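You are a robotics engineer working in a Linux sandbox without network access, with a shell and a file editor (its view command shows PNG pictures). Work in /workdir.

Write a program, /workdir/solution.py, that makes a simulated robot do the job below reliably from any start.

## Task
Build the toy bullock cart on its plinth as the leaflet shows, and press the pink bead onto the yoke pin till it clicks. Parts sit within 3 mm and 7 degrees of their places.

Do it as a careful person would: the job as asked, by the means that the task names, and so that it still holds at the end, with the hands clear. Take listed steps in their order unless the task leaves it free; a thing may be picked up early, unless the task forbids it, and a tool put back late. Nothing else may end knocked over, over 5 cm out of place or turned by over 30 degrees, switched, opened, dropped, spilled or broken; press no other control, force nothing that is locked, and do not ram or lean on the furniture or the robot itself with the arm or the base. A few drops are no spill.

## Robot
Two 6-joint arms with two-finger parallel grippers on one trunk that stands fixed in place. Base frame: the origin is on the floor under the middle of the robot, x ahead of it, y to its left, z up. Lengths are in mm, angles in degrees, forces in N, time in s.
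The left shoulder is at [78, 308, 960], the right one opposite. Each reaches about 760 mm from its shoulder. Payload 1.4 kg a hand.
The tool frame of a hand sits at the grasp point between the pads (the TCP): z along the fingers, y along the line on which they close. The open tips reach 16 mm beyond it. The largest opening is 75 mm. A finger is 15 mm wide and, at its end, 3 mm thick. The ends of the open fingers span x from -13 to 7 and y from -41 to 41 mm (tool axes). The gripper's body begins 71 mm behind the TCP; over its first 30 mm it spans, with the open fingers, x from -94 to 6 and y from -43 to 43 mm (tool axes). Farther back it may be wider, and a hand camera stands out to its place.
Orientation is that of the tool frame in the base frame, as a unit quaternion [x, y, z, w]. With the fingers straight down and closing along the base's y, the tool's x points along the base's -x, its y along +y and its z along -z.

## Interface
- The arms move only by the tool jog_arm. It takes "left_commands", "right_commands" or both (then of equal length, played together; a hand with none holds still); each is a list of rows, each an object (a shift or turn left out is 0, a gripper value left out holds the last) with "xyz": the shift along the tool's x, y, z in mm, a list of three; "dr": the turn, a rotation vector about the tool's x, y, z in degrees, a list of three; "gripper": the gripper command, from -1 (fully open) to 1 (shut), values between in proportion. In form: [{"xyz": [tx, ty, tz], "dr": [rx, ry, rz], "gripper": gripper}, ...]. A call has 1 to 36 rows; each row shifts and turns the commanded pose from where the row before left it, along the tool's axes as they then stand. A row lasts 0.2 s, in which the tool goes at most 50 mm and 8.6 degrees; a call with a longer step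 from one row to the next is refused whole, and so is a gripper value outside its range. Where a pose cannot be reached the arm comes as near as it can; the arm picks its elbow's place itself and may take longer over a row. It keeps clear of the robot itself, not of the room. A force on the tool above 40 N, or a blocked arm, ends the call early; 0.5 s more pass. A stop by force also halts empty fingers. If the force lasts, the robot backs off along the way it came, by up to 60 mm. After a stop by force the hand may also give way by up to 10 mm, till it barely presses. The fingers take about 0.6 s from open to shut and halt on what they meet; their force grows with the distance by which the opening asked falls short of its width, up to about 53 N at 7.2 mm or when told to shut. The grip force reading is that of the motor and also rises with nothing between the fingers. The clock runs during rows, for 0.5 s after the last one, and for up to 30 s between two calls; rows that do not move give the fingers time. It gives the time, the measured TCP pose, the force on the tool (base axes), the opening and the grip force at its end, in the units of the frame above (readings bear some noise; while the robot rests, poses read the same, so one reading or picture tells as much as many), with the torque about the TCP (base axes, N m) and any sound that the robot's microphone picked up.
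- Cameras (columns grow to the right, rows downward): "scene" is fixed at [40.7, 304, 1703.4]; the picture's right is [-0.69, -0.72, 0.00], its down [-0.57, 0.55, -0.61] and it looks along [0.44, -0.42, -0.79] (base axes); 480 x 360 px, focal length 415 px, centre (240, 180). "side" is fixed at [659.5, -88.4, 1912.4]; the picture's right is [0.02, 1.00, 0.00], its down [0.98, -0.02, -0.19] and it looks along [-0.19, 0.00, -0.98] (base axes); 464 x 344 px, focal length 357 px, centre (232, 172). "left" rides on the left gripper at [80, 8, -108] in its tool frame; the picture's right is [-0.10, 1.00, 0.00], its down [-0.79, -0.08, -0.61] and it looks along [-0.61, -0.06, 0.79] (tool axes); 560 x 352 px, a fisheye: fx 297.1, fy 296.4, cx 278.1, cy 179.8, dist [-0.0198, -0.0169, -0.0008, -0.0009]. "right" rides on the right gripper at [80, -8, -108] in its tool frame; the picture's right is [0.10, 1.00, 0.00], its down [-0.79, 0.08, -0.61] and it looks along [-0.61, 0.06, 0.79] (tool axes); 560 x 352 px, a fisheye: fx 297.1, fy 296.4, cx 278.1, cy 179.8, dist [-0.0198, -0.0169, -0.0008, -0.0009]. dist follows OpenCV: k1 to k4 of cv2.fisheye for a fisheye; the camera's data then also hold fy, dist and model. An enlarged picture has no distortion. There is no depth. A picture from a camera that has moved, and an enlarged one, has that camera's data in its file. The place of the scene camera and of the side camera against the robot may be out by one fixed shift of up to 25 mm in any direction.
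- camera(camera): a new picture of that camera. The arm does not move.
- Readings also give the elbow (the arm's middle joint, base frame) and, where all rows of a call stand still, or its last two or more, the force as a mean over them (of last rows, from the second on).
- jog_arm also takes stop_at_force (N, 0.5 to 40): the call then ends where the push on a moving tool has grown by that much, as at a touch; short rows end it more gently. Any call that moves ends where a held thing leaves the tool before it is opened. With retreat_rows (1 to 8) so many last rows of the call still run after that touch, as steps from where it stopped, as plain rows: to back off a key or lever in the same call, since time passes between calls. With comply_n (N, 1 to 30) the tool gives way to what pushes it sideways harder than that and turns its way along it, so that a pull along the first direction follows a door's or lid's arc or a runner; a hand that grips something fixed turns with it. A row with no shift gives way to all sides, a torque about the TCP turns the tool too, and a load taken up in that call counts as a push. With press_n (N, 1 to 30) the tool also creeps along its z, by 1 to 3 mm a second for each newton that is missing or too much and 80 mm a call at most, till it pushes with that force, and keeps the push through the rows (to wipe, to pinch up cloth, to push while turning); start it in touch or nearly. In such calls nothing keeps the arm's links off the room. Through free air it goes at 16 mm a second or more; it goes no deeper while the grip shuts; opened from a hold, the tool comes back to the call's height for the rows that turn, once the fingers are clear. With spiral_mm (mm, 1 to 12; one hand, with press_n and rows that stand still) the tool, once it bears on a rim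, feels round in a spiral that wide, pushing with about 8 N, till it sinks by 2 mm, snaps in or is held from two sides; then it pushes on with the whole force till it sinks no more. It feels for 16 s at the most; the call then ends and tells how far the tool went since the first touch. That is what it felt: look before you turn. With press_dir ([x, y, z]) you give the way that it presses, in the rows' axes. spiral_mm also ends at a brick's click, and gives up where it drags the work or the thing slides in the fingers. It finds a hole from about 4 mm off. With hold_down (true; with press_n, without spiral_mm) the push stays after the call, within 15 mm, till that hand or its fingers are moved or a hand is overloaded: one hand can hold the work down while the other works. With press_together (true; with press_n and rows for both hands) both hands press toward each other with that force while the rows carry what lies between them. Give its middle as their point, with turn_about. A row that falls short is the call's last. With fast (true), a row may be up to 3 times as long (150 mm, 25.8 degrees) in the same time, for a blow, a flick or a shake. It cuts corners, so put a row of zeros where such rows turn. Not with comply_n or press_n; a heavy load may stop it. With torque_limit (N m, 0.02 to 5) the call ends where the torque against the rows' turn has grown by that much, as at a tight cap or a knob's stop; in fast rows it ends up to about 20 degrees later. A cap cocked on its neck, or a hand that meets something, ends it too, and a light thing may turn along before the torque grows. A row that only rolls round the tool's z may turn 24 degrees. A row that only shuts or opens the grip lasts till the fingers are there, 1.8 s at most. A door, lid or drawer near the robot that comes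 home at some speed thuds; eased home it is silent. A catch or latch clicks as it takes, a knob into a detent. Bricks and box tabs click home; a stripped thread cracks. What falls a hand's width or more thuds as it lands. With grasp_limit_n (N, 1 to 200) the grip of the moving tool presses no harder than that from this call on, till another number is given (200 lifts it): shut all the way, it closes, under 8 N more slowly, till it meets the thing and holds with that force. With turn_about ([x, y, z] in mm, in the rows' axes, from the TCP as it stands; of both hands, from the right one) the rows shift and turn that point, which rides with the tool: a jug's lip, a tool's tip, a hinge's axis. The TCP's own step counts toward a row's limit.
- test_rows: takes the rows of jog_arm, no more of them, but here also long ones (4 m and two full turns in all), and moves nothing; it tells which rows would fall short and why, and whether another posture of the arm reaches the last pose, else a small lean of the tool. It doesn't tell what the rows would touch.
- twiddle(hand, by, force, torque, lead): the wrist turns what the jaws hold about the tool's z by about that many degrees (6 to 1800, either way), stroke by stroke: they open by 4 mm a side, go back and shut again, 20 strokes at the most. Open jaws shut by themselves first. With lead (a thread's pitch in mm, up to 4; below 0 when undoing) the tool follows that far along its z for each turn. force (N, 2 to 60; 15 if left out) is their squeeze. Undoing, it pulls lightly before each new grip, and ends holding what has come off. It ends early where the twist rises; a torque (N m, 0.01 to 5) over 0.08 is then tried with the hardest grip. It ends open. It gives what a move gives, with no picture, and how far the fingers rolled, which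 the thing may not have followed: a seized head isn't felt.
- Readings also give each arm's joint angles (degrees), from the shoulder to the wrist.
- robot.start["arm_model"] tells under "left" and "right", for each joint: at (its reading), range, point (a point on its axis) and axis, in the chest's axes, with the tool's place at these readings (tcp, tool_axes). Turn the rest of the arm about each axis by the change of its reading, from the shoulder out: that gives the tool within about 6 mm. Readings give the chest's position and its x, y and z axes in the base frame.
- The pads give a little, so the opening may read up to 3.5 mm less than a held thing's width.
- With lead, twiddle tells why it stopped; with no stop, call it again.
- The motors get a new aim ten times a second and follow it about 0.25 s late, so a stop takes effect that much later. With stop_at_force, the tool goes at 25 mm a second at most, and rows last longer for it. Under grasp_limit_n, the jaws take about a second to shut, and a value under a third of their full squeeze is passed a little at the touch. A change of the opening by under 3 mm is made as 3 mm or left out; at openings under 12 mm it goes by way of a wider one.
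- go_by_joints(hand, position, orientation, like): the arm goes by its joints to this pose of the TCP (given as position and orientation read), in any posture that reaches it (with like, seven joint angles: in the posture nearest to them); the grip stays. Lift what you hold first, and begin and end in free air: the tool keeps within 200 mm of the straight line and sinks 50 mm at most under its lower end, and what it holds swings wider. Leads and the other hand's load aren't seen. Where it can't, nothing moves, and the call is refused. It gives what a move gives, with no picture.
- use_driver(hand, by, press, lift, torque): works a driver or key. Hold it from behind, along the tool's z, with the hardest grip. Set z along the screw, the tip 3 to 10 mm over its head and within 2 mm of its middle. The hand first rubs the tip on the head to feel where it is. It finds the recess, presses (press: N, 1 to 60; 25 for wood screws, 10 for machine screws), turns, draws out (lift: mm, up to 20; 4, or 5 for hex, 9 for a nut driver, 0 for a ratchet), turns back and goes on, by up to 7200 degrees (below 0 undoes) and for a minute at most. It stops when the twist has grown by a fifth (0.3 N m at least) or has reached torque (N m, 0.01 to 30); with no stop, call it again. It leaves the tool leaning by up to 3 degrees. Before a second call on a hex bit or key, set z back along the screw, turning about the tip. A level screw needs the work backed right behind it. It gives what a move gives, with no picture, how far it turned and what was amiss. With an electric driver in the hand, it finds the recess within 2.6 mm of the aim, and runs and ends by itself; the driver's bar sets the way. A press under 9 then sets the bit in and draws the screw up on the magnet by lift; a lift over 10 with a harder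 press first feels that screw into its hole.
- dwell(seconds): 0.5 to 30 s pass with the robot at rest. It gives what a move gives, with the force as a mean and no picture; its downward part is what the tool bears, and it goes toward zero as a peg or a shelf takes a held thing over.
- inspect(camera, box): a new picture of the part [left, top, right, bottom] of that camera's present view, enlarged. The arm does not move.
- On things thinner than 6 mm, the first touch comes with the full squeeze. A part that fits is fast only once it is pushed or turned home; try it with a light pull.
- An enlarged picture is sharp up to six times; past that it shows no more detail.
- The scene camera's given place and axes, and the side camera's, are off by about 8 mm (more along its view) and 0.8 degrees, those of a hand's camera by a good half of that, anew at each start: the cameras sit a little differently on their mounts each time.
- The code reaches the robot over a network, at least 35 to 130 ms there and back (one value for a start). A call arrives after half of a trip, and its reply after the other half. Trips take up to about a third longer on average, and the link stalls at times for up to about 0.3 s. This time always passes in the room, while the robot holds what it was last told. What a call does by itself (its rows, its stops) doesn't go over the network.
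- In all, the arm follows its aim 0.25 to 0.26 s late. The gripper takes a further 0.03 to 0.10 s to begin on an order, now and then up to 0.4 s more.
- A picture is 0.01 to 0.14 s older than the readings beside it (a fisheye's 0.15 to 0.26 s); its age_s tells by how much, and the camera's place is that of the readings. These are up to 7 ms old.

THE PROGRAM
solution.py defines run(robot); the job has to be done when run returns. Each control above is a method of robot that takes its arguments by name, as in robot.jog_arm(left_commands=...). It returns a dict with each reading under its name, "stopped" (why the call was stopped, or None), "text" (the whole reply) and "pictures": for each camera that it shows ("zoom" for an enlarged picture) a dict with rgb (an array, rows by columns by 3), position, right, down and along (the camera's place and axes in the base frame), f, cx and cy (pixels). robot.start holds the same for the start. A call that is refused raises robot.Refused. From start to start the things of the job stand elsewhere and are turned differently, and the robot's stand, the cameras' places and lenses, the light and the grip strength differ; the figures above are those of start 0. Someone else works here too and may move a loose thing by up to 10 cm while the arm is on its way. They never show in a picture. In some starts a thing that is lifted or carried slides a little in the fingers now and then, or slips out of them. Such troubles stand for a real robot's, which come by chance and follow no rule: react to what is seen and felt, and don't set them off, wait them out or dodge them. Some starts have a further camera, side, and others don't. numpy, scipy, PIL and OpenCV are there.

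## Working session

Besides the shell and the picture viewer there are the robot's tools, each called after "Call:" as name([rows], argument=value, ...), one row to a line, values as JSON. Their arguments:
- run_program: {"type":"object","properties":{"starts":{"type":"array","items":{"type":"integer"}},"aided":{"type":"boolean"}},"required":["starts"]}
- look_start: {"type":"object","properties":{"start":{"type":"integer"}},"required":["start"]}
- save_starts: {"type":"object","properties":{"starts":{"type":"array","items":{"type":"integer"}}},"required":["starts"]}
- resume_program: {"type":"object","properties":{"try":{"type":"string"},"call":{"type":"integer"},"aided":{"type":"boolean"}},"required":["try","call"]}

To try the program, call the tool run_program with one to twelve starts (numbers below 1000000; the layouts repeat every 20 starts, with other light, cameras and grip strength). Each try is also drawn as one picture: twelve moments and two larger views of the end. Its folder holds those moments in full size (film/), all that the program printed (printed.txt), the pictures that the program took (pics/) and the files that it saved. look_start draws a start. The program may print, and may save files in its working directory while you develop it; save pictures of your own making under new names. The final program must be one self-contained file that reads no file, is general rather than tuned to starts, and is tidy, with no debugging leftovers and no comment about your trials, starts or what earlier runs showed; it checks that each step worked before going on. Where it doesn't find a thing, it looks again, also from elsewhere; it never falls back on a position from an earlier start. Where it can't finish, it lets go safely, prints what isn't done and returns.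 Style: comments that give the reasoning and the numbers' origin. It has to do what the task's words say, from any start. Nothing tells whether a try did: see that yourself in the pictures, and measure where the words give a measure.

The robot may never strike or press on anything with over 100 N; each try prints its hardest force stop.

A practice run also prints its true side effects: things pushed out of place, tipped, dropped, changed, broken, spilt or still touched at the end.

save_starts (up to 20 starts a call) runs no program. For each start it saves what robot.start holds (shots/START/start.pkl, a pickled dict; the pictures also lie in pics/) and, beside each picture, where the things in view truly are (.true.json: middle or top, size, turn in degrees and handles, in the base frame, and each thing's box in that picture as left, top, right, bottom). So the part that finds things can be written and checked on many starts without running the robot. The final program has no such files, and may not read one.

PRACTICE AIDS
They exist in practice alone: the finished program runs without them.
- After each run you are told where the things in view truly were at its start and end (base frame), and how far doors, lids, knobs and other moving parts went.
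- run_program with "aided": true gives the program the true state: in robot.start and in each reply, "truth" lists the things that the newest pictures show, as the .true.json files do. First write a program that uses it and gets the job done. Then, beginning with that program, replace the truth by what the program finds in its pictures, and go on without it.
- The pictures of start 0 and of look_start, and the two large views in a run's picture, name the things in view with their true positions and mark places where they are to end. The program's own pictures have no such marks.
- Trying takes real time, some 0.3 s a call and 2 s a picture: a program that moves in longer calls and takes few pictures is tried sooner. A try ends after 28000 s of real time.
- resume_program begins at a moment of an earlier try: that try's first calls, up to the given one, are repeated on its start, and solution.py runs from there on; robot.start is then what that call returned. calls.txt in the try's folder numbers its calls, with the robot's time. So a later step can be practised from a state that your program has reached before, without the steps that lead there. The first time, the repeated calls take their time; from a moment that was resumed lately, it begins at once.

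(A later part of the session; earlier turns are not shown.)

```bash
cd /workdir && cat src/a_geometry.py
```

```text
import itertools

import cv2
import numpy as np
from scipy.spatial import ConvexHull, cKDTree
from scipy.spatial.transform import Rotation

X, Y, Z = np.eye(3)
DEG = np.pi / 180


# ---------------------------------------------------------------- poses (4 x 4 matrices, mm)

def unit(v):
    v = np.asarray(v, float)
    return v / np.maximum(np.linalg.norm(v, axis=-1, keepdims=True), 1e-12)


def frame(rotation=np.eye(3), position=(0, 0, 0)):
    """A pose, or a stack of poses, from rotation matrices and positions."""
    rotation, position = np.asarray(rotation, float), np.asarray(position, float)
    pose = np.zeros(np.broadcast_shapes(rotation.shape[:-2], position.shape[:-1]) + (4, 4))
    pose[..., :3, :3], pose[..., :3, 3], pose[..., 3, 3] = rotation, position, 1
    return pose


def shift(*position):
    return frame(position=position[0] if len(position) == 1 else position)


def turn(axis, angle=1.0):
    """The turn about an axis by an angle in radians, or by each of an array of angles."""
    vector = np.asarray(angle, float)[..., None] * np.asarray(axis, float)
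    return frame(Rotation.from_rotvec(vector.reshape(-1, 3)).as_matrix().reshape(vector.shape[:-1] + (3, 3)))


def inverse(pose):
    rotation = np.swapaxes(pose[..., :3, :3], -1, -2)
    return frame(rotation, -(rotation @ pose[..., :3, 3:])[..., 0])


def carry(pose, points):
    """Points of a frame, given in the frame that its pose is given in."""
    return np.asarray(points, float) @ np.swapaxes(pose[..., :3, :3], -1, -2) + (
        pose[..., None, :3, 3] if pose.ndim > 2 else pose[:3, 3])


def rotvec(pose):
    return Rotation.from_matrix(pose[..., :3, :3]).as_rotvec()


def small_pose(step):
    """The pose for six numbers: a rotation vector and a shift."""
    return shift(step[3:]) @ turn(step[:3])


def adjoint(pose):
    """Maps a small motion in a frame's own axes to the same motion about the origin of the outer frame."""
    rotation = pose[:3, :3]
    return np.block([[rotation, np.zeros((3, 3))], [np.cross(pose[:3, 3], rotation.T).T, rotation]])


def along(axis, position=(0, 0, 0)):
    """A frame whose z lies along the axis."""
    z = unit(axis)
    x = unit(np.cross(Y if abs(z[1]) < 0.9 else X, z))
    return frame(np.c_[x, np.cross(z, x), z], position)


def angle_between(a, b):
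    return np.arccos(np.clip(np.sum(unit(a) * unit(b), -1), -1, 1))


def dot(a, b):
    return np.einsum('...i,...i->...', a, b)


def spread_out(count):
    """Directions spread evenly over the sphere."""
    z, angle = np.linspace(-1, 1, count), np.arange(count) * np.pi * (3 - np.sqrt(5))
    return np.c_[np.sqrt(1 - z * z) * np.cos(angle), np.sqrt(1 - z * z) * np.sin(angle), z]


SPREAD_OUT = spread_out(200)


# ---------------------------------------------------------------- solids

class Lathe:
    """A turned solid. The profile runs from bottom to top as (radius, height[, paint up to here])."""

    def __init__(self, paint, profile, pose=np.eye(4)):
        self.pose, self.paints = pose, []
        for point in profile[1:]:
            self.paints.append(PAINT_NUMBER[point[2] if len(point) > 2 else paint])
        self.profile = np.array([point[:2] for point in profile], float)


class Block:
    """The convex hull of some corners."""

    def __init__(self, paint, corners):
        self.paint, self.corners = PAINT_NUMBER[paint], np.array(corners, float)


def box(paint, xs, ys, zs):
    return Block(paint, list(itertools.product(xs, ys, zs)))


def rod(paint, start, end, radius, end_radius=None):
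    length = np.linalg.norm(np.subtract(end, start))
    return Lathe(paint, [(0, 0), (radius, 0), (end_radius or radius, length), (0, length)],
                 along(np.subtract(end, start), start))


def ball(paint, centre, radius, length=None, axis=Z):
    arc = np.linspace(0, np.pi, 9)
    return Lathe(paint, list(zip(radius * np.sin(arc), -(length or radius) * np.cos(arc))), along(axis, centre))


def mouth(centre, radius, axis=Z):
    """A hole as it looks from outside: a dark disc that lies just on the surface."""
    return Lathe('hole', [(radius, 0), (radius, 0.03), (0, 0.04)], along(axis, centre))


def steps(length, spacing, least=1):
    """Fractions that divide a length evenly."""
    count = max(least, int(length / spacing + 0.63))
    return (np.arange(count) + 0.5) / count


class Shape:
    """A rigid set of solids, laid out for ray casting, for finding its edges and for clearance checks."""

    def __init__(self, solids, spacing=1.0, grain=2.5):
        self.spacing, self.grain = spacing, grain
        self.cones, self.planes, self.blocks, self.creases, self.flanks, self.skin = [], [], [], [], [], []
        for solid in solids:
            (self.add_lathe if isinstance(solid, Lathe) else self.add_block)(solid)
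        self.cones = np.reshape(self.cones, (-1, 12))     # base, axis, radius, its growth, height, paint, reach, side
        self.planes = np.reshape(self.planes, (-1, 16, 4))
        self.blocks = np.reshape(self.blocks, (-1, 5))    # middle, reach, paint
        self.creases = np.vstack(self.creases)            # point, tangent, both normals, sharp or not, spacing
        self.flanks = np.vstack(self.flanks + [np.zeros((0, 11))])   # point of the axis, axis, radius, normal, side, spacing
        skin = np.vstack(self.skin)
        self.points, self.normals, self.paints = skin[:, :3], skin[:, 3:6], skin[:, 6].astype(int)
        self.middle = (self.points.min(0) + self.points.max(0)) / 2
        self.reach = np.linalg.norm(self.points - self.middle, axis=1).max() + grain
        # A golden-ratio sequence: any share of the edge points picked by it is spread evenly.
        self.lots = np.arange(len(self.creases) + len(self.flanks)) * 0.6180339887 % 1
        self.extremes = self.points[np.unique(np.argmax(self.points @ SPREAD_OUT.T, 0))]
        self.faces = {}

    def add_lathe(self, lathe):
        x, y, axis = lathe.pose[:3, :3].T
        origin, profile = lathe.pose[:3, 3], lathe.profile
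        spans = np.diff(profile, axis=0)
        normals = unit(spans[:, ::-1] * [1, -1])

        def ring(radius, spacing, least, phase=0.0):
            angles = 2 * np.pi * (steps(2 * np.pi * radius, spacing, least) + phase)
            return np.outer(np.cos(angles), x) + np.outer(np.sin(angles), y)

        for i, ((radius, height), (wider, higher), (outward, upward)) in enumerate(zip(profile, spans, normals)):
            base, length, paint = origin + height * axis, np.hypot(wider, higher), lathe.paints[i]
            rise = higher if abs(higher) > 0.01 else 0.01      # a flat face is a very low cone
            reach = np.hypot(max(radius, radius + wider), higher / 2)
            self.cones.append([*base, *axis, radius, wider, rise, paint, reach, 1])
            for t in steps(length, self.grain):
                out = ring(radius + t * wider, self.grain, 3, 0.37 * t)
                self.skin.append(np.c_[base + t * higher * axis + (radius + t * wider) * out,
                                       outward * out + upward * axis, np.full(len(out), paint)])
            if abs(outward) > 0.2 and length > 0.2:
                ts = steps(length, self.spacing)
                self.flanks += [np.array([[*(base + t * higher * axis), *axis, radius + t * wider, outward, upward,
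                                           side, length / len(ts)] for t in ts]) for side in (1, -1)]
            if radius > 0 and (i > 0 or np.allclose(profile[0], profile[-1])):
                out = ring(radius, self.spacing, 16)
                sharp = normals[i - 1] @ normals[i] < np.cos(28 * DEG) or lathe.paints[i - 1] != paint
                self.creases.append(np.c_[base + radius * out, np.cross(axis, out),
                                          normals[i - 1, 0] * out + normals[i - 1, 1] * axis, outward * out + upward * axis,
                                          np.tile([sharp, 2 * np.pi * radius / len(out)], (len(out), 1))])

    def add_block(self, block):
        corners, hull = block.corners, ConvexHull(block.corners)
        faces = {}
        for plane in hull.equations:
            faces[tuple(np.flatnonzero(abs(corners @ plane[:3] + plane[3]) < 1e-6))] = plane
        faces = sorted(faces.items())
        self.planes.append(np.array([faces[i % len(faces)][1] for i in range(16)]))
        middle = corners.mean(0)
        self.blocks.append([*middle, np.linalg.norm(corners - middle, axis=1).max(), block.paint])
        for (one, plane), (other, next_plane) in itertools.combinations(faces, 2):
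            ends = corners[sorted(set(one) & set(other))]
            if len(ends) == 2:
                length = np.linalg.norm(ends[1] - ends[0])
                ts = steps(length, self.spacing)
                sharp = plane[:3] @ next_plane[:3] < np.cos(28 * DEG)
                self.creases.append(np.c_[ends[0] + np.outer(ts, ends[1] - ends[0]), np.tile(
                    [*unit(ends[1] - ends[0]), *plane[:3], *next_plane[:3], sharp, length / len(ts)], (len(ts), 1))])
                ts = steps(length, self.grain)
                self.skin.append(np.c_[ends[0] + np.outer(ts, ends[1] - ends[0]), np.tile(
                    [*unit(plane[:3] + next_plane[:3]), block.paint], (len(ts), 1))])
        for members, plane in faces:
            face = along(plane[:3], corners[members[0]])
            flat = carry(inverse(face), corners[list(members)])
            low, size = flat.min(0), np.ptp(flat, axis=0)
            grid = np.meshgrid(*[low[k] + size[k] * steps(size[k], self.grain) for k in (0, 1)], [0])
            points = carry(face, np.stack(grid, -1).reshape(-1, 3))
            points = points[(points @ hull.equations[:, :3].T + hull.equations[:, 3]).max(1) < 1e-6]
            self.skin.append(np.c_[points, np.tile([*plane[:3], block.paint], (len(points), 1))])

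    def outline(self, eye):
        """Points and tangents of all edges, whether each may show from the eye, and the length it stands for."""
        c, f = self.creases, self.flanks
        one, other = dot(eye - c[:, :3], c[:, 6:9]) > 0, dot(eye - c[:, :3], c[:, 9:12]) > 0
        shows = (one != other) | (one & (c[:, 12] > 0))
        # A cone's silhouette lies where its normal is square to the line of sight.
        axis, radius, outward, upward, side = f[:, 3:6], f[:, 6], f[:, 7], f[:, 8], f[:, 9]
        height = dot(eye - f[:, :3], axis)
        toward = eye - f[:, :3] - height[:, None] * axis
        cos = (radius - upward * height / outward) / (np.linalg.norm(toward, axis=1) + 1e-9)
        sin = side * np.sqrt(np.clip(1 - cos * cos, 0, 1))
        out = cos[:, None] * unit(toward) + sin[:, None] * np.cross(axis, unit(toward))
        return (np.vstack([c[:, :3], f[:, :3] + radius[:, None] * out]),
                np.vstack([c[:, 3:6], outward[:, None] * axis - upward[:, None] * out]),
                np.r_[shows, abs(cos) < 0.98], np.r_[c[:, 13], f[:, 10]])

    def face(self, way):
        """What shows from afar in one of the SPREAD_OUT directions: 100 points, their paints and the area."""
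        if way not in self.faces:
            view = along(SPREAD_OUT[way], self.middle)
            flat, eye = carry(inverse(view), self.extremes), carry(view, 3000 * Z)
            low, size = flat.min(0)[:2], np.ptp(flat, axis=0)[:2]
            grid = low + size * np.c_[np.arange(500) * 0.6180339887 % 1, steps(500, 1)]
            rays = unit(carry(view, np.c_[grid, np.zeros(500)]) - eye)
            distance, owner, paint, _ = Stage([(self, np.eye(4))], eye).cast(rays)
            hits = np.flatnonzero(owner == 0) if owner.max() == 0 else np.zeros(1, int)
            some = hits[(steps(100, 1) * len(hits)).astype(int)]
            self.faces[way] = eye + distance[some, None] * rays[some], paint[some], size.prod() * len(hits) / 500
        return self.faces[way]


class Stage:
    """Placed shapes as seen from one eye; tells what rays from that eye meet first."""

    def __init__(self, placed, eye):
        cones, planes, blocks = [], [], []
        for number, (shape, pose) in enumerate(placed):
            rotation, position = pose[:3, :3], pose[:3, 3] - eye
            c, b, normals = shape.cones, shape.blocks, shape.planes[..., :3] @ rotation.T
            cones.append(np.c_[c[:, :3] @ rotation.T + position, c[:, 3:6] @ rotation.T, c[:, 6:11], np.full(len(c), number)])
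            planes.append(np.dstack([normals, shape.planes[..., 3] - normals @ position]))
            blocks.append(np.c_[b[:, :3] @ rotation.T + position, b[:, 3:], np.full(len(b), number)])
        self.cones, self.planes, self.blocks = np.vstack(cones), np.vstack(planes), np.vstack(blocks)

    @staticmethod
    def near_pairs(rays, middles, reaches):
        """The rays and solids for which the ray meets the solid's bounding ball."""
        square = dot(middles, middles) - reaches ** 2
        least = np.where(square > 0, np.sqrt(abs(square)), -1e9)
        return np.nonzero(rays @ middles.T > least)

    def cast(self, rays):
        """For each unit ray: distance, number of the shape (-1 for none), paint and normal."""
        c = self.cones
        i, k = self.near_pairs(rays, c[:, :3] + c[:, 3:6] * c[:, 8:9] / 2, c[:, 10])
        c, d = c[k], rays[i]
        base, axis, slope = c[:, :3], c[:, 3:6], c[:, 7] / c[:, 8]
        z0, z1 = -dot(base, axis), dot(d, axis)
        r0, r1 = c[:, 6] + slope * z0, slope * z1
        qa, qb, qc = 1 - z1 * z1 - r1 * r1, -dot(base, d) - z0 * z1 - r0 * r1, dot(base, base) - z0 * z0 - r0 * r0
        square = qb * qb - qa * qc
        ts = (np.array([[1], [-1]]) * np.sqrt(abs(square)) - qb) / (qa + 1e-15)
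        share = (z0 + ts * z1) / c[:, 8]
        t = np.where((square > 0) & (share >= 0) & (share <= 1) & (ts > 0), ts, np.inf).min(0)
        hit = np.isfinite(t)
        c, t, i, axis = c[hit], t[hit], i[hit], axis[hit]
        out = t[:, None] * d[hit] - c[:, :3]
        out = unit(out - dot(out, axis)[:, None] * axis)
        hits = [np.c_[i, t, c[:, 11], c[:, 9], unit(c[:, 8:9] * out - c[:, 7:8] * axis)]]

        i, k = self.near_pairs(rays, self.blocks[:, :3], self.blocks[:, 3])
        planes = self.planes[k]
        facing = dot(planes[..., :3], rays[i, None]) + 1e-12
        ts = -planes[..., 3] / facing
        entries = np.where(facing < 0, ts, -np.inf)
        t = entries.max(1)
        hit = (t < np.where(facing > 0, ts, np.inf).min(1)) & (t > 0)
        hits.append(np.c_[i, t, self.blocks[k, 5], self.blocks[k, 4], planes[np.arange(len(k)), entries.argmax(1), :3]][hit])

        hits = np.vstack(hits)
        hits = hits[np.argsort(hits[:, 1])]
        which, first = np.unique(hits[:, 0].astype(int), return_index=True)
        result = np.tile([1e5, -1, 0, 0, 0, 0], (len(rays), 1))
        result[which] = hits[first, 1:]
        return result[:, 0], result[:, 1].astype(int), result[:, 2].astype(int), result[:, 3:]
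```

```bash
cd /workdir && cat src/b_parts.py
```

```text
# ---------------------------------------------------------------- what things look like
# Sizes in mm, measured in enlarged pictures of the parts.

# Usual colour (RGB), and how much brightness and hue vary with the light (as logarithms).
PAINTS = {
    'unknown': (90, 90, 90, 1.2, 0.6),
    'table': (74, 94, 112, 0.4, 0.1),
    'tray': (160, 122, 80, 0.3, 0.09),
    'maroon': (84, 42, 34, 0.35, 0.15),
    'black': (30, 22, 20, 0.5, 0.17),
    'hole': (50, 26, 13, 0.5, 0.4),
    'peg': (165, 128, 86, 0.35, 0.11),
    'orange': (215, 113, 44, 0.25, 0.2),
    'red': (130, 42, 28, 0.35, 0.28),
    'yellow': (160, 118, 33, 0.35, 0.27),
    'green': (50, 92, 49, 0.35, 0.2),
    'blue': (48, 68, 128, 0.35, 0.2),
    'pink': (178, 64, 105, 0.35, 0.2),
    'white': (175, 165, 150, 0.3, 0.08),
    'brass': (100, 80, 42, 0.5, 0.22),
    'skin': (145, 85, 50, 0.3, 0.15),
    'grey': (66, 63, 62, 0.6, 0.08),
}
PAINT_NUMBER = {name: number for number, name in enumerate(PAINTS)}

TABLE_TOP, TABLE_RIM = 740, 6
TRAY_HEIGHT = 16
SLAB, POST_TOP = ~15.50, ~66.00          # heights of the plinth's top and of its posts
POCKET_X, POCKET_Y, POCKET_FLOOR = ~62.00, ~38.00, ~5.50
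BED_X = ~-71.60                        # where the middle of the bed lies on the plinth
PEG_X = ~51.40                         # the plinth's pegs, from the middle of the bed
DECK = ~8.98                          # thickness of the bed
STAKE_X, STAKE_Y, RIDER_X = ~43.98, ~22.50, ~22.01
AXLE_Z, PIN_Y = ~-7.65, ~59.42            # the axle's height, and the cross holes in it
HUB, BOLSTER = ~9.90, ~30.08             # half the length of a hub, and of the block that it rests against
YOKE_X, POLE_TOP, SEAT_TOP = ~165.10, ~8.35, ~14.24
STAKE_TOP = ~39.83


def peg(length, radius=2.5):
    """The profile of a peg with a pointed end, up to the shoulder at height 0."""
    return [(0, -length, 'peg'), (~1.38, -length, 'peg'), (radius, ~1.46 - length, 'peg'), (radius, 0, 'peg')]


def plinth_shape():
    long, wide, half_x, half_y = 138, 64, ~35.50, ~13.50
    back, front = POCKET_X - half_x, POCKET_X + half_x
    solids = [box('maroon', (-long, back), (-wide, wide), (0, SLAB)), box('maroon', (front, long), (-wide, wide), (0, SLAB)),
              box('maroon', (back, front), (-wide, wide), (0, POCKET_FLOOR))]
    for ys in ((-wide, -POCKET_Y - half_y), (half_y - POCKET_Y, POCKET_Y - half_y), (POCKET_Y + half_y, wide)):
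        solids.append(box('maroon', (back, front), ys, (POCKET_FLOOR, SLAB)))
    for side, zs in itertools.product((1, -1), ((~0.08, ~1.70), (~10.88, ~12.29))):       # lines of the painted band
        solids.append(box('peg', (-135, 135), (side * wide, side * (wide + 0.05)), zs))
    for x in (BED_X - PEG_X, BED_X + PEG_X):
        solids.append(Lathe('black', [(~9.19, SLAB), (~7.63, ~21.39), (~5.84, ~39.26), (~7.64, ~58.57), (~7.95, POST_TOP),
                                      (2.6, POST_TOP), (2.6, ~73.13, 'peg'), (1.5, 74.7, 'peg'), (0, 74.7, 'peg')], shift(x, 0, 0)))
    solids.append(Lathe('black', [(~6.29, SLAB), (~4.41, ~22.24), (~2.87, ~38.53), (~4.60, ~58.88), (~5.61, POST_TOP), (0, POST_TOP)],
                        shift(BED_X + YOKE_X, 0, 0)))
    return Shape(solids, 1.5, 3)


def bed_shape():
    long, wide, pole, block, seat, stub = ~60.06, ~29.94, ~5.12, ~7.51, ~3.01, ~4.87
    pin = ~2.46
    solids = [box('orange', (-long, long), (-wide, wide), (0, DECK)),
              box('orange', (long, 234 - long), (-pole, pole), (0, POLE_TOP)),
              box('maroon', (-block, block), (-BOLSTER, BOLSTER), (~-15.82, 0)),
              box('peg', (YOKE_X - seat, YOKE_X + seat), (-seat, seat), (POLE_TOP, SEAT_TOP)),
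              Lathe('peg', [(pin, SEAT_TOP), (pin, ~23.26), (1.6, 25), (0, 25)], shift(YOKE_X, 0, 0))]
    for side in (1, -1):
        solids += [Lathe('peg', [(stub, BOLSTER), (stub, ~68.39), (3, 71), (0, 71)], along(side * Y, (0, 0, AXLE_Z))),
                   mouth((0, side * PIN_Y, AXLE_Z + stub - 0.1), ~2.08)]
        solids += [mouth((x, y, DECK), ~2.91) for x, y in ((side * PEG_X, 0), (side * RIDER_X, 0), (0, side * STAKE_Y),
                                                        (STAKE_X, side * STAKE_Y), (-STAKE_X, side * STAKE_Y))]
    return Shape(solids)


def wheel_shape():
    inner, side, tyre, outer, bore, nose, belly = ~33.83, ~3.97, ~2.99, ~41.34, ~6.40, ~8.27, ~10.69
    shoulder, lip = ~2.41, ~40.26
    solids = [Lathe('red', [(inner, -side), (lip, -side), (outer, -tyre), (outer, tyre, 'black'), (lip, side), (inner, side),
                            (inner, -side)]),
              Lathe('green', [(bore, -HUB), (nose, -HUB), (belly, -shoulder), (belly, shoulder), (nose, HUB), (bore, HUB),
                              (bore, -HUB)])]
    for angle in np.arange(8) * 45 * DEG:
        way = np.array([np.cos(angle), np.sin(angle), 0])
        solids.append(rod('yellow', 10 * way, inner * way, ~2.17))
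    return Shape(solids, 1.5)


def linchpin_shape():
    pin, length, top = ~1.88, ~10.96, ~18.18
    return Shape([Lathe('brass', [(0, -length), (~0.42, -length), (pin, ~-9.94), (pin, 0), (~4.73, 0), (~5.62, ~1.41), (~5.93, ~13.45),
                                  (~3.97, top), (0, top)])], 0.6, 1.5)


def stake_shape(paint):
    return Shape([Lathe(paint, peg(9) + [
        (~5.78, 0), (~5.82, ~3.99), (~4.70, ~7.69, 'black'), (~5.61, ~11.70), (~5.86, ~26.07), (~4.90, ~31.95), (~5.48, ~35.53, 'black'),
        (~5.53, ~35.59), (~6.02, STAKE_TOP), (~2.39, STAKE_TOP), (~2.59, ~48.97, 'peg'), (~0.62, 52, 'peg'), (0, 52, 'peg')])], 0.8, 2)


def churn_shape():
    return Shape([Lathe('blue', peg(9) + [
        (~7.89, 0), (~12.12, ~5.63), (~13.70, ~13.89), (~13.38, ~16.99, 'white'), (~12.13, ~21.99), (~5.98, ~30.43), (~6.81, ~35.01),
        (~9.11, ~39.53), (~9.47, ~45.95), (0, 47)])])


def driver_shape():
    top = ~64.45
    return Shape([Lathe('white', peg(9) + [
        (~10.92, 0), (~11.96, ~5.98), (~10.42, ~20.04), (~10.28, ~23.86, 'pink'), (~10.98, ~34.04), (~4.96, ~40.92), (~7.18, ~43.78, 'skin'),
        (~7.97, ~53.33, 'skin'), (~8.98, ~53.08, 'pink'), (~12.15, ~57.24, 'pink'), (~9.76, top, 'pink'), (0, top, 'pink')])])


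def bead_shape():
    top = ~19.07
    return Shape([Lathe('pink', [(0, 0), (~2.69, 0, 'hole'), (~6.39, 0), (~7.58, ~3.48), (~7.47, ~13.99), (~6.07, ~15.77), (~3.43, top),
                                 (0, top)])], 0.6, 1.5)


def rail_shape():
    return Shape([box('green', (-56, 56), (-6, 6), (0, 8))] + [mouth((x, 0, 8), ~2.75) for x in (-STAKE_X, 0, STAKE_X)])


def yoke_shape():
    long, wide, high, hole = ~57.81, ~5.70, ~6.67, ~3.33
    return Shape([box('blue', (-long, long), (-wide, wide), (0, high)), box('hole', (-hole, hole), (-hole, hole), (high, high + 0.04))])


def bullock_shape():
    long, wide, base, back = ~34.40, ~13.03, ~6.64, ~47.55
    solids = [box('green', (-long, long), (-wide, wide), (0, base)),
              Lathe('white', [(0, ~-37.72), (~7.62, ~-36.77), (~12.35, ~-31.29), (~13.70, ~-17.76), (~14.11, ~-15.85, 'yellow'),
                              (~14.15, ~2.20, 'red'), (~13.64, ~4.06, 'yellow'), (~13.68, ~17.03), (~12.15, ~24.72), (0, ~37.16)],
                    along(X, (0, 0, back))),
              ball('white', (~13.16, 0, ~62.35), ~7.78),
              rod('white', (~20.85, 0, ~49.59), (~45.58, 0, ~54.70), ~7.92, ~7.30),
              Lathe('white', [(0, ~-1.93), (~3.97, 0), (~8.46, ~7.07), (~5.07, ~23.40), (~4.36, ~27.40, 'black'), (0, 24, 'black')],
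                    along((1, 0, ~-0.62), (~44.94, 0, ~60.72))),
              rod('black', (~-39.39, 0, ~49.51), (~-39.58, 0, ~25.95), 1.3)]
    for side in (1, -1):
        horn = [(~48.12, side * ~4.40, ~62.57), (~48.11, side * ~10.83, ~68.79), (~48.07, side * ~11.20, ~77.50), (~49.17, side * ~6.34, 85)]
        solids += [rod('orange', horn[i], horn[i + 1], 2.6 - 0.6 * i, 2 - 0.6 * i) for i in range(3)]
        solids += [Lathe('white', [(~3.75, base), (~3.55, ~10.47, 'black'), (~2.95, ~19.56), (~5.59, 42)], shift(x, side * ~6.98, 0))
                   for x in (~19.90, ~-24.00)]
    return Shape(solids, 1.3)


# The trays: origin in the middle of the top; x runs from the near edge to the far one.
LEFT_HOLES = [(~-110.05, ~65.11), (~-110.04, ~0.04)]
RIGHT_HOLES = [(~-85.12, ~-49.90), (~-85.26, ~-108.16)]
BED_AT = (65, 60, 20)
WHEELS_AT = [(-50, 65.5, 29.2), (-50, -59.5, 29.2)]
STAKES_AT = [(x, y, 0) for x in (-105.5, -55.5) for y in (105, 55, 5)]       # the first and the last are yellow
RAILS_AT = [(-0.5, 63, 8), (44.5, 63, 8)]
YOKE_AT = (89.5, 63.5, 8)
TRAY_HALF = np.array([140, 135])


def tray_shape(holes, radius, battens):
    return Shape([box('tray', *np.outer(TRAY_HALF, (-1, 1)), (-TRAY_HEIGHT, 0))] + [mouth((x, y, 0), radius) for x, y in holes]
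                 + [box('tray', xs, (y - 3, y + 3), (0, height)) for xs, y, height in battens], 2, 4)


def left_tray_shape():
    return tray_shape(LEFT_HOLES, ~2.48, [((~29.78, ~100.30), y, BED_AT[2]) for y in (~26.59, ~97.05)])


def right_tray_shape():
    return tray_shape(RIGHT_HOLES, ~3.26, [((~-18.69, ~108.78), y, YOKE_AT[2]) for y in (~40.96, ~85.80)])


def finger_shape(side):
    """A finger in tool axes, with its pad at y = 0. Each level is z, then the spans in x and y."""
    levels = [(16, (~-3.35, ~4.73), (0, ~1.83)), (~14.56, (~-7.21, 7), (0, ~2.44)), (~-12.80, (~-31.80, ~8.03), (~0.85, ~5.92)),
              (~-56.23, (~-69.26, ~8.46), (~3.19, ~22.54)), (-71, (-85, 7), (3, 23))]
    rings = [[(x, side * y, z) for x in xs for y in ys] for z, xs, ys in levels]
    return Shape([Block('grey', low + high) for low, high in zip(rings, rings[1:])], 1, 3)


def palm_shape():
    """The gripper's body, with the camera on its stalk and the motor that rolls it."""
    return Shape([box('grey', (-94, 6), (-50, 50), (-90, -71)), rod('grey', (-44, 0, -90), (-44, 0, -200), 29),
                  box('grey', (-20, 76), (-9, 9), (-124, -114))], 8, 8)


def table_shape():
    """The part of the table top that matters. The origin lies on its near edge."""
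    return Shape([box('table', (0, 700), (-560, 560), (-1, 0)), box('peg', (-TABLE_RIM, 0), (-560, 560), (-1, 0))], 5, 40)


def leaflet_shape():
    """A board that leans back on a stand. The origin is the middle of its lower edge."""
    wide, back, high = ~210.00, ~130.00, ~270.00
    return Shape([Block('white', [(x + thick, y, z) for x, z in ((0, 0), (back, high)) for thick in (0, 3) for y in (-wide, wide)]),
                  box('white', (3, ~200.00), (-wide, wide), (0, 3))], 4, 8)
```

```bash
cd /workdir && cat src/c_sight.py src/d_search.py
```

```text
# ---------------------------------------------------------------- belief: where things are, and how sure that is

class Node:
    """A frame that hangs on a parent frame. Its uncertain numbers are a slice of the belief's state."""

    def __init__(self, belief, name, shape=None, size=6):
        self.belief, self.name, self.shape = belief, name, shape
        self.parent, self.local = None, np.eye(4)
        self.slots = slice(len(belief.spread), len(belief.spread) + size)
        belief.spread = np.pad(belief.spread, (0, size))
        belief.nodes.append(self)

    def pose(self):
        return self.local if self.parent is None else self.parent.pose() @ self.local

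    def middle(self):
        return carry(self.pose(), self.shape.middle)

    def motion(self):
        """How each number of the state turns and shifts this frame (about the base frame's origin)."""
        motion = np.zeros((6, len(self.belief.spread))) if self.parent is None else self.parent.motion()
        motion[:, self.slots] += adjoint(self.pose())
        return motion

    def correct(self, step):
        self.local = self.local @ small_pose(step)

    def put(self, parent, local, degrees, mm):
        """Forgets all that was known: the frame now stands at that pose on the parent, give or take so much."""
        self.parent, self.local = parent, local
        self.belief.spread[self.slots], self.belief.spread[:, self.slots] = 0, 0
        self.loosen(degrees, mm)

    def loosen(self, degrees, mm, about=None):
        """Allows for a chance turn and shift: one figure each, or three along the parent's axes."""
        if about is None:
            about = np.zeros(3) if self.shape is None else self.shape.middle
        axes = adjoint(frame(self.local[:3, :3].T, about)) * np.r_[np.ones(3) * degrees * DEG, np.ones(3) * mm]
        self.belief.spread[self.slots, self.slots] += axes @ axes.T

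    def hand_over(self, parent):
        """Hangs the frame on another parent where it stands; what is known of its pose is kept."""
        pose, change = self.pose(), np.eye(len(self.belief.spread))
        motion = self.motion() - (0 if parent is None else parent.motion())
        change[self.slots] = adjoint(inverse(pose)) @ motion
        self.belief.spread = change @ self.belief.spread @ change.T
        self.parent, self.local = parent, pose if parent is None else inverse(parent.pose()) @ pose

    def motion_against(self, other, point):
        """As motion, but relative to another frame and about a point."""
        return adjoint(shift(-point)) @ (self.motion() - (0 if other is None else other.motion()))

    def doubt(self, other, point):
        """The covariance of one of its points relative to another frame."""
        motion = self.motion_against(other, point)[3:]
        return motion @ self.belief.spread @ motion.T


def opponent(colours):
    """Logarithmic brightness, red against green and yellow against blue. Differences ignore a colour cast."""
    return np.log(colours + 12) @ np.array([[1 / 3, 1, 0.5], [1 / 3, -1, 0.5], [1 / 3, 0, -1]], np.float32)


PAINT_TABLE = np.array(list(PAINTS.values()), np.float32)
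PAINT_COLOUR = opponent(PAINT_TABLE[:, :3])


class Picture:
    """An enlarged picture; those have no distortion."""

    def __init__(self, data, camera, blur=0.8):
        self.camera, self.focal, self.centre = camera, data['f'], np.array([data['cx'], data['cy']]) - 0.5
        self.rgb = cv2.GaussianBlur(data['rgb'].astype(np.float32), (0, 0), blur)
        self.size = np.array(self.rgb.shape[1::-1])

    def reduced(self, size):
        if size == 1:
            return self
        small = cv2.resize(self.rgb, None, fx=1 / size, fy=1 / size, interpolation=cv2.INTER_AREA)
        cx, cy = (self.centre + 0.5) / size
        return Picture({'rgb': small, 'f': self.focal / size, 'cx': cx, 'cy': cy}, self.camera, 0.5)

    def project(self, points):
        """Pixels and depths of points."""
        seen = carry(inverse(self.camera.pose()), points)
        return seen[..., :2] / np.maximum(seen[..., 2:], 1) * self.focal + self.centre, seen[..., 2]

    def rays(self, pixels):
        return unit(np.c_[(pixels - self.centre) / self.focal, np.ones(len(pixels))]) @ self.camera.pose()[:3, :3].T

    def holds(self, pixels, margin=0):
        return np.all((pixels >= margin) & (pixels <= self.size - 1 - margin), -1)

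    def may_show(self, thing):
        pixel, depth = self.project(thing.middle())
        reach = thing.shape.reach
        return depth > -reach and (depth < 1.5 * reach or self.holds(pixel, -1.5 * self.focal * reach / depth))


def sample(image, pixels):
    pixels = pixels.astype(np.float32)
    return cv2.remap(image, pixels[..., 0], pixels[..., 1], cv2.INTER_LINEAR, borderMode=cv2.BORDER_REPLICATE)


class Edges:
    """The edge points of one thing that should show in a picture, with the paints on their two sides."""

    REACH = 9       # pixels searched on either side

    def __init__(self, picture, thing, stage, number, count):
        self.picture, self.thing, self.middle = picture, thing, thing.middle()
        pose, camera = thing.pose(), picture.camera.pose()
        eye = camera[:3, 3]
        points, tangents, shows, lengths = thing.shape.outline(carry(inverse(pose), eye))
        index = np.flatnonzero(shows)
        points = carry(pose, points[index])
        pixels, depths = picture.project(points)
        runs = picture.project(points + 0.1 * tangents[index] @ pose[:3, :3].T)[0] - pixels
        lengths = 10 * np.linalg.norm(runs, axis=1) * lengths[index] * (picture.holds(pixels, 4) & (depths > 30))
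        keep = thing.shape.lots[index] < lengths / max(3, lengths.sum() / count)
        index, points, pixels, depths = index[keep], points[keep], pixels[keep], depths[keep]
        normals = unit(runs[keep][:, ::-1] * [1, -1])

        # One ray through each point tells whether it is hidden, one on either side what lies there.
        hits = stage.cast(picture.rays(np.vstack([pixels, pixels - 1.3 * normals, pixels + 1.3 * normals])))
        distance, owner, paint, facing = (hit.reshape(3, len(points), *hit.shape[1:]) for hit in hits)
        behind = distance - np.linalg.norm(points - eye, axis=1)
        slack = 1 + 8 * depths / picture.focal
        own = (owner[1:] == number) & (abs(behind[1:]) < 2.5 * slack)
        differs = (paint[1] != paint[2]) | (dot(facing[1], facing[2]) < np.cos(28 * DEG)) | (own[0] != own[1])
        keep = (behind[0] > -0.6) & own.any(0) & differs & np.all(own | (behind[1:] > -slack), 0)
        self.index, self.points, self.pixels, self.normals = index[keep], points[keep], pixels[keep], normals[keep]
        self.paints, self.scale = paint[1:, keep], picture.focal / depths[keep]
        self.outward = (own[0] * 1.0 - own[1])[keep]

        # How each point moves in the picture, and along its normal, as the thing turns about its middle and shifts.
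        slope = np.dstack([np.tile(np.eye(2), (len(self), 1, 1)), (picture.centre - self.pixels) / picture.focal])
        slope = slope * self.scale[:, None, None] @ camera[:3, :3].T
        self.flow = np.dstack([np.cross((self.points - self.middle)[:, None], slope), slope])
        self.rows = (self.normals[..., None] * self.flow).sum(1)
        self.jump = PAINT_COLOUR[self.paints[1]] - PAINT_COLOUR[self.paints[0]]
        self.vary = np.sqrt((PAINT_TABLE[self.paints, 3:] ** 2).sum(0))
        self.plain = (self.paints[0] == self.paints[1])      # a mere crease may not show at all
        self.vary[self.plain] = 0.5, 0.15
        self.worth = np.where(self.plain, 0.25, 1.0)

    def __len__(self):
        return len(self.points)

    def likeness(self, jumps):
        """From 0 to 1: how like the expected edge these changes of colour are (points, candidates, 3)."""
        hue, expected = jumps[..., 1:], self.jump[:, None, 1:]
        # Glare and shade wash hues out, so a good part of the expected change of hue is enough.
        share = np.clip(dot(hue, expected) / (dot(expected, expected) + 1e-6), 0.45, 1.1)
        miss = hue - share[..., None] * expected
        odd = dot(miss, miss) / self.vary[:, 1:] ** 2 + ((jumps[..., 0] - 0.8 * self.jump[:, :1]) / self.vary[:, :1]) ** 2
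        strength = jumps[..., 0] ** 2 + 2 * dot(hue, hue)
        faint = 0.004 + 0.03 * (self.jump[:, :1] ** 2 + 2 * dot(expected, expected)) * (self.paints.min(0) > 0)[:, None]
        return strength / (strength + faint) / (1 + odd / 6) ** 3

    def measure(self):
        """Finds, along each normal, the places where the colour changes fastest."""
        offsets = np.arange(-self.REACH - 2, self.REACH + 3)
        line = self.pixels[:, None] + offsets[:, None] * self.normals[:, None]
        sideways = (self.normals[:, ::-1] * [1.2, -1.2])[:, None]
        colours = sum(sample(self.picture.rgb, line + k * sideways) for k in (-1, 0, 1)) / 3
        change = colours[:, 2:] - colours[:, :-2]
        grey = change.mean(-1, keepdims=True)
        change = np.linalg.norm(grey + 1.5 * (change - grey), axis=-1)
        before, here, after = change[:, :-2], change[:, 1:-1], change[:, 2:]
        peak = (here > before) & (here >= after) & self.picture.holds(line[:, 2:-2], 2)
        self.places = offsets[2:-2] + peak * 0.5 * (after - before) / np.maximum(2 * here - before - after, 1e-6)
        colours = opponent(colours)
        self.weights = peak * self.likeness(colours[:, 4:] - colours[:, :-4])

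    def evidence(self, move, blur):
        """What the edges found near the places expected after that move say, as information matrix and vector."""
        miss = self.places - (self.rows @ move)[:, None]
        chances = self.weights * np.exp(-0.5 * (miss / blur) ** 2)
        total = chances.sum(1)
        self.found, self.trust = dot(chances, self.places) / (total + 1e-9), total / (total + 0.08)
        self.support = self.trust @ self.worth / self.worth.sum()
        # The model's own faults don't average out, so many points count for no more than forty.
        weights = self.trust * np.sqrt(self.worth) / (0.25 * blur ** 2 + (0.12 * self.scale) ** 2) * min(1, 40 / len(self))
        return self.weigh(weights, self.found)

    def weigh(self, weights, offsets):
        # Blur makes an outline look a little too fat or too thin; that mustn't be taken for nearness.
        rows = np.c_[self.rows, self.outward]
        matrix, vector = rows.T * weights @ rows, rows.T * weights @ offsets
        tie = matrix[:6, 6] / (matrix[6, 6] + 1 / 0.5 ** 2)
        return matrix[:6, :6] - np.outer(tie, matrix[6, :6]), vector[:6] - tie * vector[6]

    def agreement(self, colours, moves, step):
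        """How much of the outline meets edges in a blurred picture, for each set of moves (points, sets, 2)."""
        pixels, across = self.pixels[:, None] + moves, (0.7 * step + 1) * self.normals[:, None]
        scores = self.likeness(sample(colours, pixels + across) - sample(colours, pixels - across))
        return self.worth @ np.where(self.picture.holds(pixels), scores, 0.15)


class Belief:
    """One Kalman filter over the poses of all things, hands and cameras, fed with the edges in pictures."""

    def __init__(self):
        self.nodes, self.spread = [], np.zeros((0, 0))
        self.scenery = []       # all that has a shape and a known place

    def correct(self, step):
        for node in self.nodes:
            if step[node.slots].any():
                node.correct(step[node.slots])

    def remember(self):
        return [(node, dict(vars(node))) for node in self.nodes], self.spread.copy()

    def restore(self, memory):
        for node, state in memory[0]:
            vars(node).update(state)
        self.spread = memory[1].copy()

    def edges(self, picture, things, count):
        shown = [thing for thing in self.scenery if picture.may_show(thing)]
        stage = Stage([(thing.shape, thing.pose()) for thing in shown], picture.camera.pose()[:3, 3])
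        edges = [Edges(picture, thing, stage, shown.index(thing), count) for thing in things if thing in shown]
        return [e for e in edges if e.worth.sum() >= 8]

    def track(self, picture, things):
        """Corrects the belief by a picture. Returns, for each thing that should show, the share of its edges found."""
        moved = self.rough_fit(picture, things)
        moved, self.spread, edges = self.fit(picture, things, self.spread, moved,
                                             [(3.5, 3, 2.5, 2), (2.5, 1.8, 1.4), (1.5, 1.2, 1.2)], 350)
        picture.edges = edges
        return {e.thing: e.support for e in edges}

    def fit(self, picture, things, spread, moved, rounds, count):
        """An iterated Kalman update, begun that far from the prior. Each round finds the edges anew and then
        narrows down on them. Returns the whole step made in the state, the new covariance and the edges."""
        for blurs in rounds:
            edges = self.edges(picture, things, count)
            if not edges:
                self.correct(-moved)
                return 0 * moved, spread, []
            for e in edges:
                e.measure()
            motion = np.vstack([e.thing.motion_against(picture.camera, e.middle) for e in edges])
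            reach = spread @ motion.T
            doubt, start, move = motion @ reach, -motion @ moved, np.zeros(len(motion))
            for blur in blurs:
                matrix, vector = np.zeros_like(doubt), np.zeros_like(move)
                for k, e in enumerate(edges):
                    own = slice(6 * k, 6 * k + 6)
                    evidence = e.evidence(move[own], blur)
                    if e.support > 0.4:
                        matrix[own, own], vector[own] = evidence
                gain = np.linalg.inv(np.eye(len(move)) + matrix @ doubt)
                pull = gain @ (vector - matrix @ start)
                move = start + doubt @ pull
            self.correct(reach @ pull - moved)
            moved = reach @ pull
        spread = spread - reach @ gain @ matrix @ reach.T
        return moved, (spread + spread.T) / 2, edges

    def rough_fit(self, picture, things):
        """Brings the outlines to within a few pixels. Returns the step made in the state.

        Each thing in turn, the plainest first, is slid over the picture as far as its doubt allows, with all
        that would have to move along. The best few places are tried out in a reduced picture."""
        moved, spread, done = np.zeros(len(self.spread)), self.spread, set()
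        edges = self.edges(picture, things, 100)
        while any(e.thing not in done for e in edges):
            leader = max((e for e in edges if e.thing not in done), key=lambda e: e.worth.sum() * np.ptp(e.pixels, axis=0).min())
            done.add(leader.thing)
            motions = {e: e.thing.motion_against(picture.camera, e.middle) for e in edges}
            slide = leader.flow.mean(0) @ motions[leader]
            doubt = slide @ spread @ slide.T
            if np.trace(doubt) < 3.5 ** 2:
                continue
            radius = min(3.5 * np.sqrt(np.linalg.eigvalsh(doubt)[-1]) + 3, 250)
            step = np.clip(radius / 11, 1.5, max(1.5, np.ptp(leader.pixels, axis=0).max() / 20, radius / 25))
            shifts = step * (np.argwhere(np.ones((2 * int(radius / step) + 1,) * 2)) - int(radius / step))
            doubt += np.eye(2) * (step / 2) ** 2
            far = dot(shifts @ np.linalg.inv(doubt), shifts)
            shifts, far = shifts[far < 14], far[far < 14]
            states = spread @ slide.T @ np.linalg.inv(doubt)
            group = []
            for e in edges:
                own = e.flow.mean(0) @ motions[e]
                if e is leader or np.trace(own @ states @ doubt @ (own @ states).T) > 0.75 * np.trace(own @ spread @ own.T):
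                    group.append(e)
            colours = opponent(cv2.GaussianBlur(picture.rgb, (0, 0), 0.45 * step))
            scores = sum(e.agreement(colours, np.swapaxes(e.flow @ (motions[e] @ states) @ shifts.T, 1, 2), step) for e in group)
            scores = scores / sum(e.worth.sum() for e in group) - 0.003 * far
            usual, top, tries = np.median(scores), scores.max(), []
            group, sizes = [e.thing for e in group], [size for size in (4, 2) if step > 1.5 * size] + [1]
            while len(tries) < 3 and scores.max() >= top - 0.35 * (top - usual):
                best = np.argmax(scores)
                scores[np.linalg.norm(shifts - shifts[best], axis=1) < 3.5 * step] = -1
                tried = states @ shifts[best]
                self.correct(tried)
                for size in sizes:
                    tried, after, found = self.fit(picture.reduced(size), group, spread, tried, [(4, 3, 2.5, 2, 1.5)], 120)
                support = sum(e.support * e.worth.sum() for e in found) / (sum(e.worth.sum() for e in found) + 3)
                tries.append((support - 0.003 * far[best], tried, after))
                self.correct(-tried)
            support, tried, after = max(tries, key=lambda one: one[0])
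            if support > 0.4:
                self.correct(tried)
                moved, spread = moved + tried, after
                edges = self.edges(picture, things, 100)
        return moved


# ---------------------------------------------------------------- finding a thing whose place is unknown

class Odds:
    """For each pixel and paint: the log odds that it shows this paint and not what is known to be there."""

    CELL = 4        # the known things are drawn with one ray for so many pixels each way

    def __init__(self, picture, known):
        self.picture, self.eye = picture, picture.camera.pose()[:3, 3]
        colours, chances = opponent(picture.rgb), []
        for usual, (light, hue) in zip(PAINT_COLOUR, PAINT_TABLE[:, 3:]):
            # Glare and shade change how strong a hue is far more than which hue it is.
            way = unit(usual[1:]) if np.linalg.norm(usual[1:]) > 0.1 else X[:2]
            across = 0.04 + 0.2 * hue if np.linalg.norm(usual[1:]) > 0.1 else hue
            axes = np.array([[1 / light, 0, 0], [0, *way / hue], [0, -way[1] / across, way[0] / across]], np.float32)
            miss = (colours - usual) @ axes.T
            chances.append(1 / np.float32(light * hue * across) / (1 + dot(miss, miss) / 7) ** 5)
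        self.chances = np.dstack(chances)
        count = -(-picture.size // self.CELL)
        cells = np.stack(np.meshgrid(*[np.arange(n) for n in count]), -1).reshape(-1, 2)
        self.rays = picture.rays((cells + 0.5) * self.CELL - 0.5).reshape(*count[::-1], 3)
        self.depth, self.paint = np.full(count[::-1], 1e5), np.zeros(count[::-1], int)
        self.add(known)

    def add(self, things):
        """Takes in more known things."""
        for thing in things:
            reach = np.arcsin(min(1, thing.shape.reach / np.linalg.norm(thing.middle() - self.eye)))
            cells = np.nonzero(angle_between(self.rays, thing.middle() - self.eye) < (reach if reach < 1.5 else np.pi))
            depth, _, paint, _ = Stage([(thing.shape, thing.pose())], self.eye).cast(self.rays[cells])
            self.paint[cells] = np.where(depth < self.depth[cells], paint, self.paint[cells])
            self.depth[cells] = np.minimum(depth, self.depth[cells])
        shares = np.eye(len(PAINTS), dtype=np.float32)[self.paint]
        shares = np.minimum(1, 4 * cv2.GaussianBlur(shares, (0, 0), 0.8)) + 0.3 * np.isin(list(PAINTS), ('unknown', 'table'))
        shares = cv2.resize(shares, None, fx=self.CELL, fy=self.CELL)[:self.picture.size[1], :self.picture.size[0]]
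        self.odds = np.clip(np.log(self.chances / (shares * self.chances).max(-1, keepdims=True)), -1.5, 3).astype(np.float32)
        self.blurred = {}

    def maps(self, blur):
        blur = 2.0 ** np.round(np.log2(max(blur, 0.5)))
        if blur not in self.blurred:
            self.blurred[blur] = cv2.blur(self.odds, (2 * int(1.3 * blur) + 1,) * 2)
        return self.blurred[blur]

    def seeds(self, shape, allowed, count):
        """Points on the rays through the likeliest patches of the shape's paints."""
        height = TABLE_TOP + 4 + np.ptp(shape.points, axis=0).min() / 2
        points = self.eye + self.rays * (height - self.eye[2]) / np.minimum(self.rays[..., 2:], -0.05)
        usable = allowed(points)
        if not usable.any():
            return []
        shares = np.bincount(shape.paints, minlength=len(PAINTS)) / len(shape.paints)
        odds = cv2.resize(self.odds[..., shares > 0.08].max(-1), points.shape[1::-1], interpolation=cv2.INTER_AREA)
        scale = self.picture.focal / np.median(self.picture.project(points[usable])[1]) / self.CELL
        odds = np.where(usable, cv2.GaussianBlur(odds, (0, 0), max(0.5, 0.22 * shape.reach * scale)), -9)
        seeds = []
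        while len(seeds) < count and odds.max() > 0.05:
            seeds.append(points[np.unravel_index(np.argmax(odds), odds.shape)])
            odds[np.linalg.norm(points - seeds[-1], axis=-1) < 0.8 * shape.reach + 6] = -9
        return seeds

    def score(self, shape, poses, blur):
        """The odds summed over the area (mm²) that the shape would cover in each pose; blur is in mm."""
        toward = carry(inverse(poses), self.eye[None])[:, 0] - shape.middle
        ways, which = np.unique(np.argmax(toward @ SPREAD_OUT.T, 1), return_inverse=True)
        points, paints, areas = (np.array(part)[which] for part in zip(*map(shape.face, ways)))
        points = carry(poses, points)
        pixels, depths = self.picture.project(points)
        inside = self.picture.holds(pixels)
        column, row = np.moveaxis(np.where(inside[..., None], pixels + 0.5, 0).astype(int), -1, 0)
        shows = inside & (np.linalg.norm(points - self.eye, axis=-1) < self.depth[row // self.CELL, column // self.CELL] + 8)
        return areas * np.mean(shows * self.maps(blur * self.picture.focal / np.mean(depths))[row, column, paints], 1)

    def best_poses(self, shape, turns, seed, settle, count):
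        """The best few distinct poses near a seed, among those turns and small changes of them, with their scores."""
        def placed(turns, middles):
            return settle(shift(middles) @ turns @ shift(-shape.middle))

        step, random = 0.16 * shape.reach + 0.8, np.random.default_rng(0)
        grid = np.array([(x, y, 0) for x in range(-3, 4) for y in range(-3, 4) if x * x + y * y < 11]) * step
        # Standing and lying poses differ in height; each is moved along the line of sight to the seed.
        heights = carry(placed(turns, seed), shape.middle[None])[:, 0, 2:]
        middles = self.eye + (seed - self.eye) * (heights - self.eye[2]) / (seed[2] - self.eye[2])
        poses = placed(turns[:, None], middles[:, None] + grid)
        scores = self.score(shape, poses.reshape(-1, 4, 4), step / 2).reshape(len(turns), -1)
        poses = poses[np.arange(len(turns)), scores.argmax(1)][np.argsort(-scores.max(1))[:16]]
        for size in (0.6, 0.4, 0.25, 0.15):
            changes = random.normal(size=(len(poses), 24, 3)) * size * (np.arange(24) > 0)[:, None]
            tried = placed(turn(Z, 14 * DEG * changes[..., 2]) @ frame(poses[:, None, :3, :3]),
                           carry(poses, shape.middle[None]) + step * changes * (1, 1, 0))
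            scores = self.score(shape, tried.reshape(-1, 4, 4), step * size / 2).reshape(len(poses), -1)
            poses = tried[np.arange(len(poses)), scores.argmax(1)]
        best = []
        for score, pose in sorted(zip(scores.max(1), poses), key=lambda one: -one[0]):
            if len(best) < count and all(np.linalg.norm(carry(pose, shape.extremes) - carry(other, shape.extremes), axis=1).mean()
                                         > 0.3 * shape.reach for _, other in best):
                best.append((score, pose))
        return best
```

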